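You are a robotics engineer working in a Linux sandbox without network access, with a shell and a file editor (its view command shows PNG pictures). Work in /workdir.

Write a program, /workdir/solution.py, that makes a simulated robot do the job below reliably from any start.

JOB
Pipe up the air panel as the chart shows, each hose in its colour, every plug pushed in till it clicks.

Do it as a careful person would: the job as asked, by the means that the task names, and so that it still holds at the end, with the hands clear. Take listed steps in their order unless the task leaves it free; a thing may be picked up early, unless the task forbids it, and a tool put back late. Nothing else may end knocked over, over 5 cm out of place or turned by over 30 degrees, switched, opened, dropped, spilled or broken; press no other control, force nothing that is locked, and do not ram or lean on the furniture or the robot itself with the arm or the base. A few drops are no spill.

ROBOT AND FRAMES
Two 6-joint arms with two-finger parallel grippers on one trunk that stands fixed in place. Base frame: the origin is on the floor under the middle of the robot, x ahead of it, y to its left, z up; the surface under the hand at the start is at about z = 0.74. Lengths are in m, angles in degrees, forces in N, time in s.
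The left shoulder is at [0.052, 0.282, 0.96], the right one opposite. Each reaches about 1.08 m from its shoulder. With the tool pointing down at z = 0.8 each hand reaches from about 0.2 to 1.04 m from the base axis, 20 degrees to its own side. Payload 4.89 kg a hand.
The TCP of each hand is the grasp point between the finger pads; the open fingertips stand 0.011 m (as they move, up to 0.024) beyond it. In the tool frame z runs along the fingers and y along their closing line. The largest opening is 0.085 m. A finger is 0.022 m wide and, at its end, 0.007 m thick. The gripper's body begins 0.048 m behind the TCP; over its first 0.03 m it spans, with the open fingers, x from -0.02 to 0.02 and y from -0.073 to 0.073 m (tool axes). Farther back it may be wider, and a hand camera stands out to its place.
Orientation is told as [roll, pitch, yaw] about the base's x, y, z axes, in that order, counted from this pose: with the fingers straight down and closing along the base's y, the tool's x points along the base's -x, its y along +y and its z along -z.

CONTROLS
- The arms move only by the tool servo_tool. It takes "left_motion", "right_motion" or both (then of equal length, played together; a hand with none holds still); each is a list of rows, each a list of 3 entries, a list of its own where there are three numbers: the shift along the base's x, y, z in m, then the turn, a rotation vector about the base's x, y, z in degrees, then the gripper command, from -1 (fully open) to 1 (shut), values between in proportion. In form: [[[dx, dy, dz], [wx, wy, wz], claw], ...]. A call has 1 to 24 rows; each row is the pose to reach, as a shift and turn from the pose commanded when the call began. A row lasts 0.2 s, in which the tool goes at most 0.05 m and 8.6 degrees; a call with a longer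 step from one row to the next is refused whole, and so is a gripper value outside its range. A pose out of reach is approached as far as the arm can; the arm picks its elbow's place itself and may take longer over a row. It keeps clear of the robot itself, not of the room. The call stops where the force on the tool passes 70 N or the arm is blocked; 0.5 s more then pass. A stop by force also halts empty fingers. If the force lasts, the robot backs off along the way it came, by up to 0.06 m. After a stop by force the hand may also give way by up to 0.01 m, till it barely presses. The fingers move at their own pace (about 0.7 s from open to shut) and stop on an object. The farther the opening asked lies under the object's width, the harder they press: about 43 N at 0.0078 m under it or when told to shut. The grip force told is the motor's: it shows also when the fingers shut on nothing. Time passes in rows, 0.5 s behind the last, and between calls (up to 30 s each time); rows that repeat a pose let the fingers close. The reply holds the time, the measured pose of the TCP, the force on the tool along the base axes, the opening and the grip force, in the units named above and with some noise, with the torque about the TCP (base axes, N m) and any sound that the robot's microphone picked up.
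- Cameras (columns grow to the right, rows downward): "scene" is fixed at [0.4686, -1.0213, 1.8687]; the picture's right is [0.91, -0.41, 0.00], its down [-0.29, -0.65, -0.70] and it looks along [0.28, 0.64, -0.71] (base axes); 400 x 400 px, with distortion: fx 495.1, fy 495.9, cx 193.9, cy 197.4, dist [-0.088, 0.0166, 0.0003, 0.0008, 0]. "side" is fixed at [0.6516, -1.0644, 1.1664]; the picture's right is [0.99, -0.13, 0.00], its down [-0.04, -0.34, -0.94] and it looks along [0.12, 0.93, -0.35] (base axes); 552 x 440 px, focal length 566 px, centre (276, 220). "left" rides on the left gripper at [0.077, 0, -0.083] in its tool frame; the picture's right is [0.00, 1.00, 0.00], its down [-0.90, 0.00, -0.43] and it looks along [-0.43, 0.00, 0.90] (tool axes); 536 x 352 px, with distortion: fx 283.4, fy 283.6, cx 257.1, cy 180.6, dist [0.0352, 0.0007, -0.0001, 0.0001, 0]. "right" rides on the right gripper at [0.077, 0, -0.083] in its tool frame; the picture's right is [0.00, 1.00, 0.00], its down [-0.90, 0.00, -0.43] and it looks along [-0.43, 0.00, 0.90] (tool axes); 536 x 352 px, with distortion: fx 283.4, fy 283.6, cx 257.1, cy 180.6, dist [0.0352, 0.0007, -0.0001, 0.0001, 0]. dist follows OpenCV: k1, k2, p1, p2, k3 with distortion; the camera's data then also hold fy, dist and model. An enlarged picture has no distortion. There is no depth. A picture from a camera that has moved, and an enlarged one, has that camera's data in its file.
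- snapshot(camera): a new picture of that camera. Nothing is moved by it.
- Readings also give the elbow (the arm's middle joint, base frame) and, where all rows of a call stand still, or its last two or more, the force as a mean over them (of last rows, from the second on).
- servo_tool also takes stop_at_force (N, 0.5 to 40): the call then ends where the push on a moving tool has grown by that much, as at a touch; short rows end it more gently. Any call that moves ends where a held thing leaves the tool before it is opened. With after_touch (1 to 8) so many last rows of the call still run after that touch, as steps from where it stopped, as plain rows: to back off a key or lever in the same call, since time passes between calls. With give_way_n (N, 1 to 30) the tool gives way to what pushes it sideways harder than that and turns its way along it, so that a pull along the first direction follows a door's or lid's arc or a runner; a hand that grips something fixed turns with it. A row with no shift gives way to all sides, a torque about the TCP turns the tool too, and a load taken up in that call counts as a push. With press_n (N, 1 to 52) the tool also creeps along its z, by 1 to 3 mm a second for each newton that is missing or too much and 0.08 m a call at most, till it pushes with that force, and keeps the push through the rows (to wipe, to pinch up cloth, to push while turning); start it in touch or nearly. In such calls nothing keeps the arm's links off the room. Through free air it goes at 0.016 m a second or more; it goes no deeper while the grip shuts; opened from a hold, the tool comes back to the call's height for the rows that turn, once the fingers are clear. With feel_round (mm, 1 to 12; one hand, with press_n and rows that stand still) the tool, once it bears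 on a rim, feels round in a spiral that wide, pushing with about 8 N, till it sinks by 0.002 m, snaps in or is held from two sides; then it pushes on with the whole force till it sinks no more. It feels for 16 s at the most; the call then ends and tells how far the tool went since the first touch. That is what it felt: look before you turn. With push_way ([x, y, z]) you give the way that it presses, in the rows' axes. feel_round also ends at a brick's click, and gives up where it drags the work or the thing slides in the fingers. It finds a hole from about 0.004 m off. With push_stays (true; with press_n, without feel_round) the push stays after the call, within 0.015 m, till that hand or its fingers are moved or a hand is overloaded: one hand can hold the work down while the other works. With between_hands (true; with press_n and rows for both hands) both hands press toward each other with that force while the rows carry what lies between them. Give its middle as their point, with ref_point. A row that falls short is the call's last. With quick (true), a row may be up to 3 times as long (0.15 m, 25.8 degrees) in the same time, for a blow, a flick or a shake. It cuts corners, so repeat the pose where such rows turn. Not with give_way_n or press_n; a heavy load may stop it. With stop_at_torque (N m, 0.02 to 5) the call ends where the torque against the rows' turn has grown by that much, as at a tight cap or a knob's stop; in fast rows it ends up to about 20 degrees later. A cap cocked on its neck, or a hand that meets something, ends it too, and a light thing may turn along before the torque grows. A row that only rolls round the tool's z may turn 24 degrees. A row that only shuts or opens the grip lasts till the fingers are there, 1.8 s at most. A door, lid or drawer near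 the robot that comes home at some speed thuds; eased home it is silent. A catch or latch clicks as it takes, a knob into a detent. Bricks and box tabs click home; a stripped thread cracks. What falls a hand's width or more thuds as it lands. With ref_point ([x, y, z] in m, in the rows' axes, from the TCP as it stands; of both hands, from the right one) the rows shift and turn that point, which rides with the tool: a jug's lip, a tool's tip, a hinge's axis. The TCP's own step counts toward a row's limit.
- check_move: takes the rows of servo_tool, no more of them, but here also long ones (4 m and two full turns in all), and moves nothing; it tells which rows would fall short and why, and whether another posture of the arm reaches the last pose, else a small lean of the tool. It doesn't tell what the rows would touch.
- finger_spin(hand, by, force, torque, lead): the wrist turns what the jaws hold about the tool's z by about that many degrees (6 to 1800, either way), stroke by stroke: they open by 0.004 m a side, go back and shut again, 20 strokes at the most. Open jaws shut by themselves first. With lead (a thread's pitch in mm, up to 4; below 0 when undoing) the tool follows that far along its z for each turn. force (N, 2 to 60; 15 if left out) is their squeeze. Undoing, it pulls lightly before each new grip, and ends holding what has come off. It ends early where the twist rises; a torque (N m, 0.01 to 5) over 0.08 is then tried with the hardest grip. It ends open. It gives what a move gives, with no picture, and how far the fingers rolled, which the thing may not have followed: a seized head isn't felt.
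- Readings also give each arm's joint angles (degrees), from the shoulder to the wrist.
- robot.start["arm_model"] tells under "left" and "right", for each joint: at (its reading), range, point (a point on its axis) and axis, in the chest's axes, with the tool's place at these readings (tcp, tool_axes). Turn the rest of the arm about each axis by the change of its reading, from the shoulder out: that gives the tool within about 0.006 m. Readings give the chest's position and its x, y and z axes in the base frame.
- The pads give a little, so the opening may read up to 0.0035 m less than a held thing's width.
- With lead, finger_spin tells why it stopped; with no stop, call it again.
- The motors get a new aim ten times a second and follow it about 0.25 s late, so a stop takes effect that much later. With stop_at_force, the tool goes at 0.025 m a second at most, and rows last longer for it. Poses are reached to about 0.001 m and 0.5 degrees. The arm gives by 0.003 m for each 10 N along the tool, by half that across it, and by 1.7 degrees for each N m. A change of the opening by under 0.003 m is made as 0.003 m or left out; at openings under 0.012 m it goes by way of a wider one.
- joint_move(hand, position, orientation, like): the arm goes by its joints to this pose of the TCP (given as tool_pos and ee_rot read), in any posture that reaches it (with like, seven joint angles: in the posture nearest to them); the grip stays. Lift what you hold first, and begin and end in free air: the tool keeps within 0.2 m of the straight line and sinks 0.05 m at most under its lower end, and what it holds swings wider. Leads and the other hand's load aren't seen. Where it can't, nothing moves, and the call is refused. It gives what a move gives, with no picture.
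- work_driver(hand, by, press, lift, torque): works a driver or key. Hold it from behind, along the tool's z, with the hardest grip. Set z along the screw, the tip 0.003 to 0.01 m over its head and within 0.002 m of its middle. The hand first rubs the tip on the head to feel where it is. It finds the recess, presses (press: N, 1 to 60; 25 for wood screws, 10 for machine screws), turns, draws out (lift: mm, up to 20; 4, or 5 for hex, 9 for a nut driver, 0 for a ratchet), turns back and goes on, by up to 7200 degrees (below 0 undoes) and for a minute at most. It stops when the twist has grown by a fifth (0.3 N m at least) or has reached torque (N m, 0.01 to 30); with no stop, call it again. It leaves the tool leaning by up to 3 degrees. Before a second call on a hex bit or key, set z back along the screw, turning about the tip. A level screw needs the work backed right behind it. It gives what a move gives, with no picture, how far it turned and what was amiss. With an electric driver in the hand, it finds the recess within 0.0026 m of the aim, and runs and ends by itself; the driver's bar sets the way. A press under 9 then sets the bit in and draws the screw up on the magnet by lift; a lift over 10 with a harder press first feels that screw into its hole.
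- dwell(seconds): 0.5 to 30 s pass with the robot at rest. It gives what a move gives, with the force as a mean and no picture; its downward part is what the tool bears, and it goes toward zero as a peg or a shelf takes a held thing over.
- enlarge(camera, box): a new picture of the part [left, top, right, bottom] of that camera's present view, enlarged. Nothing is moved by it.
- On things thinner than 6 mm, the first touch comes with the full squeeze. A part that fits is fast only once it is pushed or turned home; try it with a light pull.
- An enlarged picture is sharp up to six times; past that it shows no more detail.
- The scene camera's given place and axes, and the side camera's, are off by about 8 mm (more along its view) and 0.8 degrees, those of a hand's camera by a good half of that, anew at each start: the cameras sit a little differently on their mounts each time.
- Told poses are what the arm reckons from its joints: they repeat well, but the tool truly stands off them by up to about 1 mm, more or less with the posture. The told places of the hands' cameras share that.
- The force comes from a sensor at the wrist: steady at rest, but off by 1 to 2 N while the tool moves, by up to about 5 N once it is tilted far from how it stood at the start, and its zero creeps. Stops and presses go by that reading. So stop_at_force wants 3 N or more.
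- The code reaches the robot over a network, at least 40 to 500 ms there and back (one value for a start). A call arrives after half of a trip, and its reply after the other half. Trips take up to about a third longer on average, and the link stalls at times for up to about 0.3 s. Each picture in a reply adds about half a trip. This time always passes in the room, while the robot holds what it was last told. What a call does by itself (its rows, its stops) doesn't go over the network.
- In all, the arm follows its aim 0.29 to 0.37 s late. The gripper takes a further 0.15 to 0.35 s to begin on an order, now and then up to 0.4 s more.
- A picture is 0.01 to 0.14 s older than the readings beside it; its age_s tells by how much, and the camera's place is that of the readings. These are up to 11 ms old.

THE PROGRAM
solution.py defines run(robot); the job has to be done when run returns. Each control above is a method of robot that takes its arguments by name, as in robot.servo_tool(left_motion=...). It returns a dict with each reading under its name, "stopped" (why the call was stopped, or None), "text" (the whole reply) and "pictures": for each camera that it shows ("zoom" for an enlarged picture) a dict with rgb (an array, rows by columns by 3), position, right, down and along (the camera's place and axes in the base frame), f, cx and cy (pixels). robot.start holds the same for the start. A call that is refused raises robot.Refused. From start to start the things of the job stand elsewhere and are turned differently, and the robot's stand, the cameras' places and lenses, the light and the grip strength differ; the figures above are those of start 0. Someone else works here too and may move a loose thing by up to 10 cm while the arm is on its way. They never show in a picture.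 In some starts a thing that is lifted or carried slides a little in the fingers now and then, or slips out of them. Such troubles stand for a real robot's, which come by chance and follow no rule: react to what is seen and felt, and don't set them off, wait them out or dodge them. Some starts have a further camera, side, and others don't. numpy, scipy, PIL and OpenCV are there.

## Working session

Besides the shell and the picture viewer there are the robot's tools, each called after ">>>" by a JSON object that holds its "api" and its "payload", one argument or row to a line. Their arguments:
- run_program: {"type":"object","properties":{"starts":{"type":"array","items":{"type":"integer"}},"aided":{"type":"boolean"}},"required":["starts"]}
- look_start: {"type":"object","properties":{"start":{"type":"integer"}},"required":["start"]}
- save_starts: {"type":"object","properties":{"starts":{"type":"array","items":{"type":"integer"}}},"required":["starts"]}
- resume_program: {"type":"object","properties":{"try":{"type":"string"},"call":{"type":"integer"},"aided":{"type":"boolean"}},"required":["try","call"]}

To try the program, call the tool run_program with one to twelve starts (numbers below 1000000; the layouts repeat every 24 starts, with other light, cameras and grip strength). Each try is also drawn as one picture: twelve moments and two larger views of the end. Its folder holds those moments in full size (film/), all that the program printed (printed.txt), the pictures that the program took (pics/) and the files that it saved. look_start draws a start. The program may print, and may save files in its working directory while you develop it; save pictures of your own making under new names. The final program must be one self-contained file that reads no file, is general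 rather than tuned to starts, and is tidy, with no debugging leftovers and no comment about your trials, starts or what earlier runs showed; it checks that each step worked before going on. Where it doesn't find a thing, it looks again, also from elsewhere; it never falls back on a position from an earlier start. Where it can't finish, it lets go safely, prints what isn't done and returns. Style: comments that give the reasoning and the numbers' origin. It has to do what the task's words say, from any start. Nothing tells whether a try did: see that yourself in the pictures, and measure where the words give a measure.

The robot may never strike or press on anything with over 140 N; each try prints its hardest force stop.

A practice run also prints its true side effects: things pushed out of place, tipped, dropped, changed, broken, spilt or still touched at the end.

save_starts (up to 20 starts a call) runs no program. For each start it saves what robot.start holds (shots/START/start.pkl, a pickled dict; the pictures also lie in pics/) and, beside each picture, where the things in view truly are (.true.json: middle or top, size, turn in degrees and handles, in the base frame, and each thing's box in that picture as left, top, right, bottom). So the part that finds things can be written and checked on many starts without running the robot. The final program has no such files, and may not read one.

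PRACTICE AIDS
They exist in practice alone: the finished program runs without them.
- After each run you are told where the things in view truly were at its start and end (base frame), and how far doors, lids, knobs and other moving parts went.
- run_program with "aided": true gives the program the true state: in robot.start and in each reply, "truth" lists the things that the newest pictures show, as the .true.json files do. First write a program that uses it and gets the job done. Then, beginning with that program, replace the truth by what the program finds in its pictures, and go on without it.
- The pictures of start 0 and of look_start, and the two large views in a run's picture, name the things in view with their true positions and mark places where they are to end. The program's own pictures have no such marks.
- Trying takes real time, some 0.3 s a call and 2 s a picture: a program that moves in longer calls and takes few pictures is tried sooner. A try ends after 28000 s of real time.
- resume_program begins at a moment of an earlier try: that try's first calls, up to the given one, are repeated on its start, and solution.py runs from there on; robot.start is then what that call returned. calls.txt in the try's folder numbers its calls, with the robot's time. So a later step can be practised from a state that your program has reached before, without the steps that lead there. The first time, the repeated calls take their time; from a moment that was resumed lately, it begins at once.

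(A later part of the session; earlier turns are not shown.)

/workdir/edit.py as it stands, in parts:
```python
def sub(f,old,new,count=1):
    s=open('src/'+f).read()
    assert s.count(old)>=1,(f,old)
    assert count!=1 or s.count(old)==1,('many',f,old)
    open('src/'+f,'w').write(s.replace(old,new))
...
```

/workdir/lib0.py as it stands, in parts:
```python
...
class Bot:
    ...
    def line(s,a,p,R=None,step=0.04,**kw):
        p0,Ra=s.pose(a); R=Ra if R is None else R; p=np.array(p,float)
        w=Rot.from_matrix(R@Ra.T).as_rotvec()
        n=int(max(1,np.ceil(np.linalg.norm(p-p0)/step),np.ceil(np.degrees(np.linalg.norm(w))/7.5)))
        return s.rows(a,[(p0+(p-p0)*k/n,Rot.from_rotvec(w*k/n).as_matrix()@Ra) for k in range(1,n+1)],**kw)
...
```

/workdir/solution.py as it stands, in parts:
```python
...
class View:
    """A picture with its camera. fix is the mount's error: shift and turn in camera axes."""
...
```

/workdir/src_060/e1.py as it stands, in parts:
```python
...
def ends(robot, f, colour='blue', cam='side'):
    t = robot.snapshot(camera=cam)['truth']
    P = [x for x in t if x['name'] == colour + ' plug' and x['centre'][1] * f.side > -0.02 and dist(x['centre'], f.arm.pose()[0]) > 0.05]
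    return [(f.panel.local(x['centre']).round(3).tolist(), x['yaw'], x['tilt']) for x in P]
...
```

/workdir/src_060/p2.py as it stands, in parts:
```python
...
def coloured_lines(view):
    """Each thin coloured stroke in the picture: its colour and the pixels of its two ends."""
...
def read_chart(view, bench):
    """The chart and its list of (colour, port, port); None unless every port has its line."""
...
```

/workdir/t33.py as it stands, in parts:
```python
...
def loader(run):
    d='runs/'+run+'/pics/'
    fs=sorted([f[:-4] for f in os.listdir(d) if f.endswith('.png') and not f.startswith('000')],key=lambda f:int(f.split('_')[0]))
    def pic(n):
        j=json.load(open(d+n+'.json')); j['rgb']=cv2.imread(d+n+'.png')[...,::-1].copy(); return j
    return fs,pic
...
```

View /workdir/tmp/m.png

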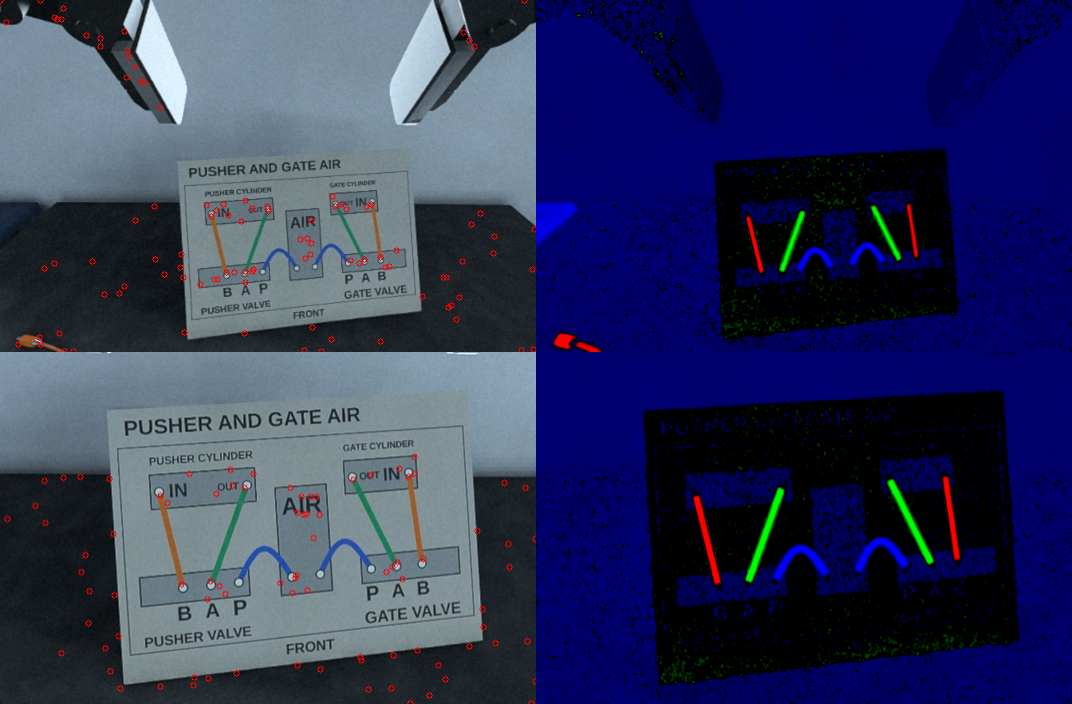

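```bash
cd /workdir && cmp solution.py final_060.py && echo same && ls && cat build.sh && grep -n "def coloured_lines" -A70 src/p2.py
```

```text
same
build.sh
chk.py
e.py
edit.py
ev.py
final_026.py
final_041.py
final_060.py
kv.py
lg.sh
lib0.py
mh.sh
mk.py
mont.py
off.py
pics
runs
sh.sh
shots
solution.py
src
src_024
src_026
src_041
src_060
start0
t1.py
t10.py
t11.py
t12.py
t13.py
t14.py
t15.py
t16.py
t17.py
t18.py
t19.py
t2.py
t20.py
t21.py
t22.py
t23.py
t24.py
t25.py
t26.py
t27.py
t28.py
t29.py
t3.py
t30.py
t31.py
t32.py
t33.py
t34.py
t35.py
t36.py
t37.py
t38.py
t39.py
t4.py
t40.py
t41.py
t42.py
t43.py
t44.py
t45.py
t46.py
t47.py
t48.py
t49.py
t5.py
t50.py
t51.py
t52.py
t53.py
t54.py
t55.py
t6.py
t7.py
t8.py
t9.py
tmp
tr.py
truth.py
#!/bin/sh
# ./build.sh [extra part]  -> solution.py with logging;  ./build.sh final -> stripped
cd /workdir/src
P=$(ls p[0-9].py)
if [ "$1" = final ]; then cat $P | grep -v '#DBG' > ../solution.py; else cat $P dbg.py $1 > ../solution.py; fi
151:def coloured_lines(view):
152-    """Each thin coloured stroke in the picture: its colour and the pixels of its two ends."""
153-    lines = []
154-    for colour in HUES:
155-        # Taking off the local ground keeps a colour cast on the paper from counting.
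156-        tint = view.tint(colour, allow_glare=False)
157-        stroke = cv2.morphologyEx(tint, cv2.MORPH_TOPHAT, np.ones((17, 17))) > 0.17
158-        for contour in cv2.findContours(stroke.astype(np.uint8), cv2.RETR_EXTERNAL, cv2.CHAIN_APPROX_NONE)[0]:
159-            hull = cv2.convexHull(contour)[:, 0].astype(float)
160-            spans = dist(hull[:, None], hull)
161-            if spans.max() > 0.035 * view.focal[0] and cv2.contourArea(contour) > 8:
162-                lines.append((colour, hull[list(np.unravel_index(spans.argmax(), spans.shape))]))
163-    return lines
164-
165-
166-def read_chart(view, bench):
167-    """The chart and its list of (colour, port, port); None unless every port has its line."""
168-    lines = coloured_lines(view)
169-    if len(lines) < len(PORTS) // 2:
170-        return None
171-    ends = np.concatenate([pixels for _, pixels in lines])
172-    canvas = np.ones(view.rgb.shape[:2], np.uint8)
173-    canvas[ends[:, 1].astype(int), ends[:, 0].astype(int)] = 0
174-    nearness = np.clip(1 - cv2.distanceTransform(canvas, cv2.DIST_L2, 3) / (0.035 * view.focal[0]), 0, 1)
175-    places = np.array([[x, y, bench] for x in np.arange(0.8, 1.45, 0.012)
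176-                       for y in np.arange(-0.6, 0.6, 0.012)])
177-    guesses = []
178-    for yaw in range(-45, 46, 5):
179-        score = sample(nearness, view.project(places[:, None] + Chart([0, 0, 0], yaw).at(Chart.DOTS))).sum(1)
180-        guesses.append((score.max(), *places[score.argmax(), :2], yaw))
181-
182-    def misses(x):
183-        """From each dot to each end of a line, in m on the board."""
184-        dots = Chart([x[0], x[1], bench], x[2]).at(Chart.DOTS)
185-        return (view.project(dots)[:, None] - ends) / view.scale(dots)[:, None, None]
186-
187-    def residuals(x):
188-        offsets = misses(x)
189-        return offsets[np.arange(len(offsets)), np.linalg.norm(offsets, axis=2).argmin(1)].ravel()
190-
191-    x = least_squares(residuals, max(guesses)[1:], loss="soft_l1", f_scale=0.004, x_scale=[0.01, 0.01, 3]).x
192-    gaps = np.linalg.norm(misses(x), axis=2).T.reshape(len(lines), 2, -1)
193-    keys = list(PORTS)
194-    # Dots are 31 mm apart at the least, so an end within 13 mm of one is beyond doubt.
195-    wiring = [(colour, *(keys[k] for k in gap.argmin(1)))
196-              for (colour, _), gap in zip(lines, gaps) if gap.min(1).max() < 0.013]
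197-    if sorted(key for _, *pair in wiring for key in pair) != sorted(keys):
198-        return None
199-    return Chart([x[0], x[1], bench], x[2]), wiring
200-
201-
202-# ---------------------------------------------------------------------------------------------
203-# Finding and measuring plugs
204-# ---------------------------------------------------------------------------------------------
205-
206-class Plug:
207-    """A plug's pose. The columns of axes run to the stem's tip, to a corner and to a flat."""
208-    RIM = BODY_R * circle(6)[:, [2, 0, 1]]
209-    FRONT = RIM + [BODY_HALF, 0, 0]
210-    SHOULDER = RIM - [BODY_HALF - CHAMFER, 0, 0]
211-    BACK = RIM * (1 - CHAMFER / BODY_R) - [BODY_HALF, 0, 0]
212-    CORNERS = np.concatenate([FRONT, SHOULDER, BACK])
213-
214-    def __init__(self, colour, centre, axes):
215-        self.colour, self.centre, self.axes = colour, np.array(centre, float), axes
216-        self.axis = axes[:, 0]
217-        self.doubt = 0      # of a sighting: 2 about the way it points, up to 9 that it is a plug
218-
219-    @classmethod
220-    def lying(cls, colour, centre, azimuth):
221-        return cls(colour, centre, turn(UP, azimuth))
```

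```bash
cd /workdir && cat t54.py t55.py t53.py t33.py edit.py; grep -n "def read_chart" -A75 src/*.py
```

```text
import json,os,numpy as np,cv2,importlib.util
from t33 import loader
sp=importlib.util.spec_from_file_location('S','solution.py'); S=importlib.util.module_from_spec(sp); sp.loader.exec_module(S)
ims=[]
for s in (720,723,724,728,729,731,732,733,734,735,739,740):
    fs,pic=loader(f'060_start{s}')
    for n,f in enumerate(fs[5:25]):
        p=pic(f); v=S.View(p); r=S.read_chart(v,0.74)
        if r:
            m=sum(v.mask(c).astype(int) for c in S.HUES)
            c=v.project(r[0].origin+[0,0,0.05]); print(s,f,r[1]==first[1] if ims else r[1],r[0].origin.round(2),round(r[0].yaw))
            if not ims: first=r
            im=np.ascontiguousarray(cv2.resize(p['rgb'][::-1,::-1,::-1],(400,263),interpolation=cv2.INTER_AREA)); cv2.putText(im,f'{s} {f}',(2,258),0,0.45,(0,255,255),1); ims.append(im); break
cv2.imwrite('tmp/m.png',np.vstack([np.hstack(ims[i:i+3]) for i in range(0,12,3)]))
import json,os,numpy as np,cv2,importlib.util
from t33 import loader
sp=importlib.util.spec_from_file_location('S','solution.py'); S=importlib.util.module_from_spec(sp); sp.loader.exec_module(S)
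fs,pic=loader('060_start720'); ims=[]
for f in fs[5:9]:
    p=pic(f); v=S.View(p); im=p['rgb'][...,::-1].copy()
    L=S.coloured_lines(v); print(f,[(c,round(float(S.dist(*e)))) for c,e in L])
    for c,e in L:
        for q in e: cv2.circle(im,tuple(q.astype(int)),3,(0,0,255),1)
    t=np.dstack([v.tint(c,allow_glare=False) for c in ('blue','green','orange')])
    ims.append(np.hstack([cv2.resize(im[::-1,::-1],(536,352)),cv2.resize((np.clip(t*2,0,1)*255).astype(np.uint8)[::-1,::-1],(536,352))]))
cv2.imwrite('tmp/m.png',np.vstack(ims[:2]))
import json,os,sys,numpy as np,cv2
A={720:(.665,-.25),723:(.715,-.25),724:(.665,-.3),728:(.715,-.25),729:(.715,-.3),731:(.665,-.25),732:(.665,-.25),733:(.665,-.25),734:(.715,-.15),735:(.665,-.25),739:(.665,-.3),740:(.715,-.2)}
ims=[]
for s,(x,y) in A.items():
    d=f'runs/060_start{s}/pics/'
    fs=sorted([f[:-5] for f in os.listdir(d) if f.endswith('zoom.json')],key=lambda f:-int(f.split('_')[0]))
    for name,p in (('B',(x,y-.043,.806)),('IN',(x+.105,y-.03,.806))):
        for f in fs:
            j=json.load(open(d+f+'.json')); r=np.array(p)-j['position']; z=r@j['along']
            u,v=j['cx']+j['f']*(r@j['right'])/z,j['cy']+j['f']*(r@j['down'])/z
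            im=cv2.imread(d+f+'.png') if 0.1<z<0.4 and abs(u-268)<60 and abs(v-176)<60 else None
            if im is not None:
                im=cv2.resize(im[::-1,::-1][20:340,168:368],(150,240),interpolation=cv2.INTER_AREA).copy()
                cv2.putText(im,f'{s} {name} {f[:3]}/{fs[0][:3]}',(2,234),0,0.42,(0,255,255),1); ims.append(im); break
        else: print('none',s,name); ims.append(np.zeros((240,150,3),np.uint8))
cv2.imwrite('tmp/m.png',np.vstack([np.hstack(ims[i:i+8]) for i in range(0,24,8)]))
# collect trace sets of final-build runs
import json,pickle,os,itertools,numpy as np,cv2,importlib.util
sp=importlib.util.spec_from_file_location('S','final_026.py'); S=importlib.util.module_from_spec(sp); sp.loader.exec_module(S)
def loader(run):
    d='runs/'+run+'/pics/'
    fs=sorted([f[:-4] for f in os.listdir(d) if f.endswith('.png') and not f.startswith('000')],key=lambda f:int(f.split('_')[0]))
    def pic(n):
        j=json.load(open(d+n+'.json')); j['rgb']=cv2.imread(d+n+'.png')[...,::-1].copy(); return j
    return fs,pic
def cal(run,name):
    fs,pic=loader(run)
    i=[k for k,f in enumerate(fs) if f.endswith(name)][0]
    views=[S.View(pic(n)) for n in fs[i:i+5]]
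    panel=S.find_panel(views[0]); fix=np.zeros(6)
    for within in (0.012,0.003):
        s=[]
        for v,key in itertools.product([S.View(v.picture,fix) for v in views],S.PORTS):
            m=None if (name=='left' and key[0]<0) else S.find_mouth(v,panel.port(key),within)
            if m is not None: s.append((v.picture,key,v.project(m)))
        fix,panel,miss=S.calibrate(s,panel)
    return fix,panel
if __name__=='__main__':
    out=[]
    for run,name,port,colour,ns in (('025_start242','left','A','green',[299]),('025_start250','left','P','blue',[269]),('025_start256','left','P','blue',[271]),('025_start257','left','A','green',[322]),('025_start263','left','B','orange',[372]),('026_start245','left','A','green',[310]),('026_start246','left','A','green',[306]),('026_start247','right','A','green',[177]),('026_start262','left','P','blue',[290,467,719,1530])):
        fix,panel=cal(run,name); fs,pic=loader(run)
        for n in ns:
            i=fs.index(f'{n}_zoom')
            out.append(dict(name=f'{run[-3:]} {n}',pics=[pic(f) for f in fs[i:i+3]],fix=fix,origin=panel.origin,yaw=panel.yaw,key=(1 if name=='left' else -1,port),colour=colour))
    pickle.dump(out,open('tmp/traces.pkl','wb'))
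def sub(f,old,new,count=1):
    s=open('src/'+f).read()
    assert s.count(old)>=1,(f,old)
    assert count!=1 or s.count(old)==1,('many',f,old)
    open('src/'+f,'w').write(s.replace(old,new))
def between(f,a,b,new):
    s=open('src/'+f).read(); i=s.index(a); j=s.index(b,i) if b else len(s)
    open('src/'+f,'w').write(s[:i]+new+s[j:])
src/p2.py:166:def read_chart(view, bench):
src/p2.py-167-    """The chart and its list of (colour, port, port); None unless every port has its line."""
src/p2.py-168-    lines = coloured_lines(view)
src/p2.py-169-    if len(lines) < len(PORTS) // 2:
src/p2.py-170-        return None
src/p2.py-171-    ends = np.concatenate([pixels for _, pixels in lines])
src/p2.py-172-    canvas = np.ones(view.rgb.shape[:2], np.uint8)
src/p2.py-173-    canvas[ends[:, 1].astype(int), ends[:, 0].astype(int)] = 0
src/p2.py-174-    nearness = np.clip(1 - cv2.distanceTransform(canvas, cv2.DIST_L2, 3) / (0.035 * view.focal[0]), 0, 1)
src/p2.py-175-    places = np.array([[x, y, bench] for x in np.arange(0.8, 1.45, 0.012)
src/p2.py-176-                       for y in np.arange(-0.6, 0.6, 0.012)])
src/p2.py-177-    guesses = []
src/p2.py-178-    for yaw in range(-45, 46, 5):
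src/p2.py-179-        score = sample(nearness, view.project(places[:, None] + Chart([0, 0, 0], yaw).at(Chart.DOTS))).sum(1)
src/p2.py-180-        guesses.append((score.max(), *places[score.argmax(), :2], yaw))
src/p2.py-181-
src/p2.py-182-    def misses(x):
src/p2.py-183-        """From each dot to each end of a line, in m on the board."""
src/p2.py-184-        dots = Chart([x[0], x[1], bench], x[2]).at(Chart.DOTS)
src/p2.py-185-        return (view.project(dots)[:, None] - ends) / view.scale(dots)[:, None, None]
src/p2.py-186-
src/p2.py-187-    def residuals(x):
src/p2.py-188-        offsets = misses(x)
src/p2.py-189-        return offsets[np.arange(len(offsets)), np.linalg.norm(offsets, axis=2).argmin(1)].ravel()
src/p2.py-190-
src/p2.py-191-    x = least_squares(residuals, max(guesses)[1:], loss="soft_l1", f_scale=0.004, x_scale=[0.01, 0.01, 3]).x
src/p2.py-192-    gaps = np.linalg.norm(misses(x), axis=2).T.reshape(len(lines), 2, -1)
src/p2.py-193-    keys = list(PORTS)
src/p2.py-194-    # Dots are 31 mm apart at the least, so an end within 13 mm of one is beyond doubt.
src/p2.py-195-    wiring = [(colour, *(keys[k] for k in gap.argmin(1)))
src/p2.py-196-              for (colour, _), gap in zip(lines, gaps) if gap.min(1).max() < 0.013]
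src/p2.py-197-    if sorted(key for _, *pair in wiring for key in pair) != sorted(keys):
src/p2.py-198-        return None
src/p2.py-199-    return Chart([x[0], x[1], bench], x[2]), wiring
src/p2.py-200-
src/p2.py-201-
src/p2.py-202-# ---------------------------------------------------------------------------------------------
src/p2.py-203-# Finding and measuring plugs
src/p2.py-204-# ---------------------------------------------------------------------------------------------
src/p2.py-205-
src/p2.py-206-class Plug:
src/p2.py-207-    """A plug's pose. The columns of axes run to the stem's tip, to a corner and to a flat."""
src/p2.py-208-    RIM = BODY_R * circle(6)[:, [2, 0, 1]]
src/p2.py-209-    FRONT = RIM + [BODY_HALF, 0, 0]
src/p2.py-210-    SHOULDER = RIM - [BODY_HALF - CHAMFER, 0, 0]
src/p2.py-211-    BACK = RIM * (1 - CHAMFER / BODY_R) - [BODY_HALF, 0, 0]
src/p2.py-212-    CORNERS = np.concatenate([FRONT, SHOULDER, BACK])
src/p2.py-213-
src/p2.py-214-    def __init__(self, colour, centre, axes):
src/p2.py-215-        self.colour, self.centre, self.axes = colour, np.array(centre, float), axes
src/p2.py-216-        self.axis = axes[:, 0]
src/p2.py-217-        self.doubt = 0      # of a sighting: 2 about the way it points, up to 9 that it is a plug
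src/p2.py-218-
src/p2.py-219-    @classmethod
src/p2.py-220-    def lying(cls, colour, centre, azimuth):
src/p2.py-221-        return cls(colour, centre, turn(UP, azimuth))
src/p2.py-222-
src/p2.py-223-    def at(self, points):
src/p2.py-224-        return self.centre + np.asarray(points) @ self.axes.T
src/p2.py-225-
src/p2.py-226-    def tip(self):
src/p2.py-227-        return self.centre + TIP * self.axis
src/p2.py-228-
src/p2.py-229-    def nudged(self, change):
src/p2.py-230-        """Shifted along and turned about its own axes by these six numbers."""
src/p2.py-231-        spin = Rotation.from_rotvec(change[3:], degrees=True).as_matrix()
src/p2.py-232-        return Plug(self.colour, self.at(change[:3]), self.axes @ spin)
src/p2.py-233-
src/p2.py-234-    def carried(self, start, end):
src/p2.py-235-        """Where it gets to in a hand that goes from pose start to pose end."""
src/p2.py-236-        spin = end[1] @ start[1].T
src/p2.py-237-        return Plug(self.colour, end[0] + spin @ (self.centre - start[0]), spin @ self.axes)
src/p2.py-238-
src/p2.py-239-    def edges(self, eye, held):
src/p2.py-240-        """The edges that show from eye, in its own axes, as pieces of about 6 mm.
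src/p2.py-241-
```

```bash
cd /workdir && grep -n "read_chart\|coloured_lines" solution.py; grep -n "def tint" -A32 solution.py; n=$(grep -n "read_chart(" solution.py | tail -1 | cut -d: -f1); sed -n "$((n-25)),$((n+25))p" solution.py; ls runs | sed 's/_start.*//' | sort | uniq -c | awk '$1>3'
```

```text
439:def coloured_lines(view):
454:def read_chart(view, bench):
456:    lines = coloured_lines(view)
1347:                found = read_chart(self.arm.snapshot(), self.panel.bench)
1348:                found = found or read_chart(self.arm.look(target, 0.22), self.panel.bench)
262:    def tint(self, colour, allow_glare=True):
263-        """Per pixel, how strongly it has this colour: 0 for grey or another hue, about 0.7 for
264-        the plastic, in sun or shade alike."""
265-        if (colour, allow_glare) not in self.tints:
266-            rgb = cv2.GaussianBlur(self.rgb.astype(np.float32), (0, 0), 0.7)
267-            hue = cv2.cvtColor(rgb, cv2.COLOR_RGB2HSV)[..., 0]
268-            top = rgb.max(2)
269-            # Near the top of the camera's range a colour pales to about half, and its hue
270-            # drifts by some 10 degrees. Once red is at the very top, orange goes on to yellow.
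271-            glare = np.clip((top - 200) / 45, 0, 1) * allow_glare
272-            low, high = HUES[colour]
273-            high = high + 14 * glare * (top > 248) * (colour == "orange")
274-            gate = np.clip((np.minimum(hue - low, high - hue) + 11 * glare) / 6 + 0.5, 0, 1)
275-            purity = (top - rgb.min(2)) / (top + 18)    # 18 mutes dark grain
276-            self.tints[colour, allow_glare] = gate * np.minimum(purity * (1 + 0.7 * glare), 0.8)
277-        return self.tints[colour, allow_glare]
278-
279-    def blueness(self):
280-        return cv2.GaussianBlur(self.rgb[..., 2].astype(np.float32) - self.rgb[..., 0], (0, 0), 0.7)
281-
282-    def loose(self, colour):
283-        """The tint, less the parts that are marked as showing something else of that colour."""
284-        return self.tint(colour) * ~np.asarray(self.hidden[colour])
285-
286-    def mask(self, colour):
287-        # Grey things under a colour cast stay below 0.25, plastic in glare above 0.4.
288-        return (self.loose(colour) > 0.34).astype(np.uint8)
289-
290-
291-# ---------------------------------------------------------------------------------------------
292-# Finding the panel, and calibrating a hand camera on it
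293-# ---------------------------------------------------------------------------------------------
294-
            if self.visit(middle, distance, [panel.yaw + azimuth], tilt):
                views.append(arm.look(middle, 0.12))
        near = panel.port((side, "A"))
        if self.visit(near, 0.17, [panel.yaw], 10, hop=True):
            views.append(arm.look(near, 0.045))
        fix = arm.fix
        for within in (0.012, 0.003):
            sightings = []
            for view, key in itertools.product([View(view.picture, fix) for view in views], PORTS):
                mouth = None if key in self.room.filled else find_mouth(view, panel.port(key), within)
                if mouth is not None:
                    sightings.append((view.picture, key, view.project(mouth)))
            if len(sightings) < 10 or len({id(picture) for picture, _, _ in sightings}) < 3:
                raise Setback("too few ports were seen to calibrate the camera")
            fix, panel, miss = calibrate(sightings, panel)
        if miss > 0.001:
            raise Setback("the views of the panel do not agree")
        arm.fix, self.panel, self.room.panel = fix, panel, panel

    def study_chart(self):
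        """Read the chart behind the panel; returns its list of (colour, port, port)."""
        for v, distance in ((0, 0.55), (-0.15, 0.6), (0.15, 0.6), (0, 0.45), (-0.35, 0.6), (0.35, 0.6)):
            target = self.panel.at(0.45, v, 0.11)
            if self.visit(target, distance, [self.panel.yaw], 35):
                found = read_chart(self.arm.snapshot(), self.panel.bench)
                found = found or read_chart(self.arm.look(target, 0.22), self.panel.bench)
                if found:
                    self.room.chart, wiring = found
                    return wiring
        raise Setback("the chart could not be read")

    def scan(self, spot, distance, border):
        """A view of a spot from as steeply above as can be; None if there is no such pose."""
        self.arm.opening = Arm.FULL_OPENING     # keeps the fingers at the picture's corners
        toward = azimuth_of(spot - self.arm.linkage.foot)
        if not self.visit(spot, distance, [self.panel.yaw, toward], -10):
            return None
        return self.room.veiled(self.arm.look(spot, border))

    def examine(self, plug, sight, azimuth, tilt):
        """Measure a plug from close by. Returns it and points of what lies round it.

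        Two views from 0.1 apart give its height and pitch too: it may lie on another hose, or
        be held up at the back by its own.
        """
        arm = self.arm
        arm.opening = 0.07
        for distance in (0.2, 0.28, 0.36):
            middle = self.vantage(plug.centre, distance, [azimuth, self.panel.yaw], tilt)
            if middle:
                poses = [self.reachable(shifted(middle, d * middle[1][:, 1])) for d in (-0.05, 0.05)]
      8 010
      6 012
     12 013
     12 019
     12 024
     12 025
     12 026
     12 041
     12 060
```

```bash
cd /workdir && cat > e.py <<'EOF'
from edit import *
sub('p2.py','''def coloured_lines(view):
    """Each thin coloured stroke in the picture: its colour and the pixels of its two ends."""
''','''def coloured_lines(view, least):
    """Each thin stroke with a tint of least or more: its colour and the pixels of its two ends."""
''')
sub('p2.py','''        stroke = cv2.morphologyEx(tint, cv2.MORPH_TOPHAT, np.ones((17, 17))) > 0.17
''','''        stroke = (cv2.morphologyEx(tint, cv2.MORPH_TOPHAT, np.ones((17, 17))) > 0.17) & (tint >= least)
''')
sub('p2.py','''def read_chart(view, bench):
    """The chart and its list of (colour, port, port); None unless every port has its line."""
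    lines = coloured_lines(view)
    if len(lines)''','''def read_chart(view, bench):
    """The chart and its list of (colour, port, port); None unless every port has its line."""
    # Thin, blurred lines are faint, so every tint counts at first. Under a colour cast grey
    # print reaches a tint of 0.25 and runs into the lines; the second try leaves it out.
    return fit_chart(view, coloured_lines(view, 0), bench) or fit_chart(view, coloured_lines(view, 0.3), bench)


def fit_chart(view, lines, bench):
    """Stand the chart on the bench so that its dots meet the ends of the lines."""
    if len(lines)''')
EOF
python3 e.py && ./build.sh final && python3 chk.py
cat > t56.py <<'EOF'
import json,os,sys,numpy as np,cv2,importlib.util,collections
from t33 import loader
sp=importlib.util.spec_from_file_location('S','solution.py'); S=importlib.util.module_from_spec(sp); sp.loader.exec_module(S)
runs=[r for r in sorted(os.listdir('runs')) if r[:3] in sys.argv[1:]]
for r in runs:
    fs,pic=loader(r); out=''; W=set()
    for f in fs[5:9]:
        v=S.View(pic(f)); o=''
        for least in (0,0.3):
            x=S.fit_chart(v,S.coloured_lines(v,least),0.74); o+='Y' if x else '-'
            if x: W.add(tuple(sorted((c,*sorted(p)) for c,*p in x[1])))
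        out+=' '+o
        if 'Y' in o: break
    print(r,out,len(W),flush=True)
EOF
(python3 t56.py 060 041 > tmp/a.txt &  python3 t56.py 026 025 > tmp/b.txt; wait); cat tmp/a.txt tmp/b.txt
```

```text
lines 2115 long [(458, 111)]
once []
undefined set()
attrs never read set()
['# print reaches a tint of 0.25 and runs into the lines; the second try leaves it out.', '"""A plug\'s pose. The columns of axes run to the stem\'s tip, to a corner and to a flat."""', '"""Whether a hose runs from one point to the other. Gaps as long as a ferrule are bridged.', 'def run(robot):']
041_start481  YY 1
041_start482  YY 1
041_start485  YY 1
041_start486  YY 1
041_start487  YY 1
041_start490  YY 1
041_start496  Y- 1
041_start497  YY 1
041_start498  Y- 1
041_start501  YY 1
041_start502  YY 1
041_start503  Y- 1
060_start720  -Y 1
060_start723  YY 1
060_start724  YY 1
060_start728  YY 1
060_start729  YY 1
060_start731  YY 1
060_start732  YY 1
060_start733  YY 1
060_start734  YY 1
060_start735  YY 1
060_start739  YY 1
060_start740  YY 1
025_start240  YY 1
025_start242  YY 1
025_start243  YY 1
025_start250  YY 1
025_start251  YY 1
025_start252  YY 1
025_start253  YY 1
025_start255  YY 1
025_start256  YY 1
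025_start257  YY 1
025_start259  Y- 1
025_start263  Y- 1
026_start241  YY 1
026_start244  YY 1
026_start245  YY 1
026_start246  YY 1
026_start247  YY 1
026_start248  YY 1
026_start249  YY 1
026_start254  YY 1
026_start258  YY 1
026_start260  YY 1
026_start261  YY 1
026_start262  YY 1
```

```bash
cd /workdir && cat > e.py <<'EOF'
from edit import *
sub('p2.py','''        stroke = (cv2.morphologyEx(tint, cv2.MORPH_TOPHAT, np.ones((17, 17))) > 0.17) & (tint >= least)
''','''        above_ground = cv2.morphologyEx(tint, cv2.MORPH_TOPHAT, np.ones((17, 17)))
        stroke = (above_ground > 0.17) & (tint >= least)
''')
sub('p2.py','''    return fit_chart(view, coloured_lines(view, 0), bench) or fit_chart(view, coloured_lines(view, 0.3), bench)
''','''    return (fit_chart(view, coloured_lines(view, 0), bench)
            or fit_chart(view, coloured_lines(view, 0.3), bench))
''') if 0 else None
EOF
python3 e.py && ./build.sh final && python3 chk.py; sed -n 436,468p solution.py; awk '{ if (length($0)>108) print NR": "length($0) }' solution.py
```

```text
lines 2116 long [(459, 111)]
once []
undefined set()
attrs never read set()
['# print reaches a tint of 0.25 and runs into the lines; the second try leaves it out.', '"""A plug\'s pose. The columns of axes run to the stem\'s tip, to a corner and to a flat."""', '"""Whether a hose runs from one point to the other. Gaps as long as a ferrule are bridged.', 'def run(robot):']
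        return self.at([[0, -half, 0], [0, half, 0], [0, half, self.HEIGHT], [0, -half, self.HEIGHT]])


def coloured_lines(view, least):
    """Each thin stroke with a tint of least or more: its colour and the pixels of its two ends."""
    lines = []
    for colour in HUES:
        # Taking off the local ground keeps a colour cast on the paper from counting.
        tint = view.tint(colour, allow_glare=False)
        above_ground = cv2.morphologyEx(tint, cv2.MORPH_TOPHAT, np.ones((17, 17)))
        stroke = (above_ground > 0.17) & (tint >= least)
        for contour in cv2.findContours(stroke.astype(np.uint8), cv2.RETR_EXTERNAL, cv2.CHAIN_APPROX_NONE)[0]:
            hull = cv2.convexHull(contour)[:, 0].astype(float)
            spans = dist(hull[:, None], hull)
            if spans.max() > 0.035 * view.focal[0] and cv2.contourArea(contour) > 8:
                lines.append((colour, hull[list(np.unravel_index(spans.argmax(), spans.shape))]))
    return lines


def read_chart(view, bench):
    """The chart and its list of (colour, port, port); None unless every port has its line."""
    # Thin, blurred lines are faint, so every tint counts at first. Under a colour cast grey
    # print reaches a tint of 0.25 and runs into the lines; the second try leaves it out.
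    return fit_chart(view, coloured_lines(view, 0), bench) or fit_chart(view, coloured_lines(view, 0.3), bench)


def fit_chart(view, lines, bench):
    """Stand the chart on the bench so that its dots meet the ends of the lines."""
    if len(lines) < len(PORTS) // 2:
        return None
    ends = np.concatenate([pixels for _, pixels in lines])
    canvas = np.ones(view.rgb.shape[:2], np.uint8)
    canvas[ends[:, 1].astype(int), ends[:, 0].astype(int)] = 0
447: 110
459: 111
474: 109
587: 109
713: 110
874: 110
1211: 110
1317: 110
1571: 110
```

```bash
cd /workdir && cat > e.py <<'EOF'
from edit import *
sub('p2.py','''    return fit_chart(view, coloured_lines(view, 0), bench) or fit_chart(view, coloured_lines(view, 0.3), bench)
''','''    found = fit_chart(view, coloured_lines(view, 0), bench)
    return found or fit_chart(view, coloured_lines(view, 0.3), bench)
''')
sub('p2.py','''Under a colour cast grey
    # print reaches a tint''','''Under a colour cast grey
    # ink reaches a tint''')
EOF
python3 e.py && ./build.sh final && python3 chk.py && python3 t56.py 060 | head -3; grep -n -i "start [0-9]\|trial\|debug\|earlier run\|open(\|imwrite\|truth" solution.py; cp solution.py final_061.py; cp -r src src_061
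```

```text
lines 2117 long []
once []
undefined set()
attrs never read set()
['# ink reaches a tint of 0.25 and runs into the lines; the second try leaves it out.', '"""A plug\'s pose. The columns of axes run to the stem\'s tip, to a corner and to a flat."""', '"""Whether a hose runs from one point to the other. Gaps as long as a ferrule are bridged.', 'def run(robot):']
060_start720  -Y 1
060_start723  YY 1
060_start724  YY 1
Traceback (most recent call last):
  File "/workdir/t56.py", line 14, in <module>
    print(r,out,len(W),flush=True)
    ~~~~~^^^^^^^^^^^^^^^^^^^^^^^^^
BrokenPipeError: [Errno 32] Broken pipe
Exception ignored on flushing sys.stdout:
BrokenPipeError: [Errno 32] Broken pipe
```

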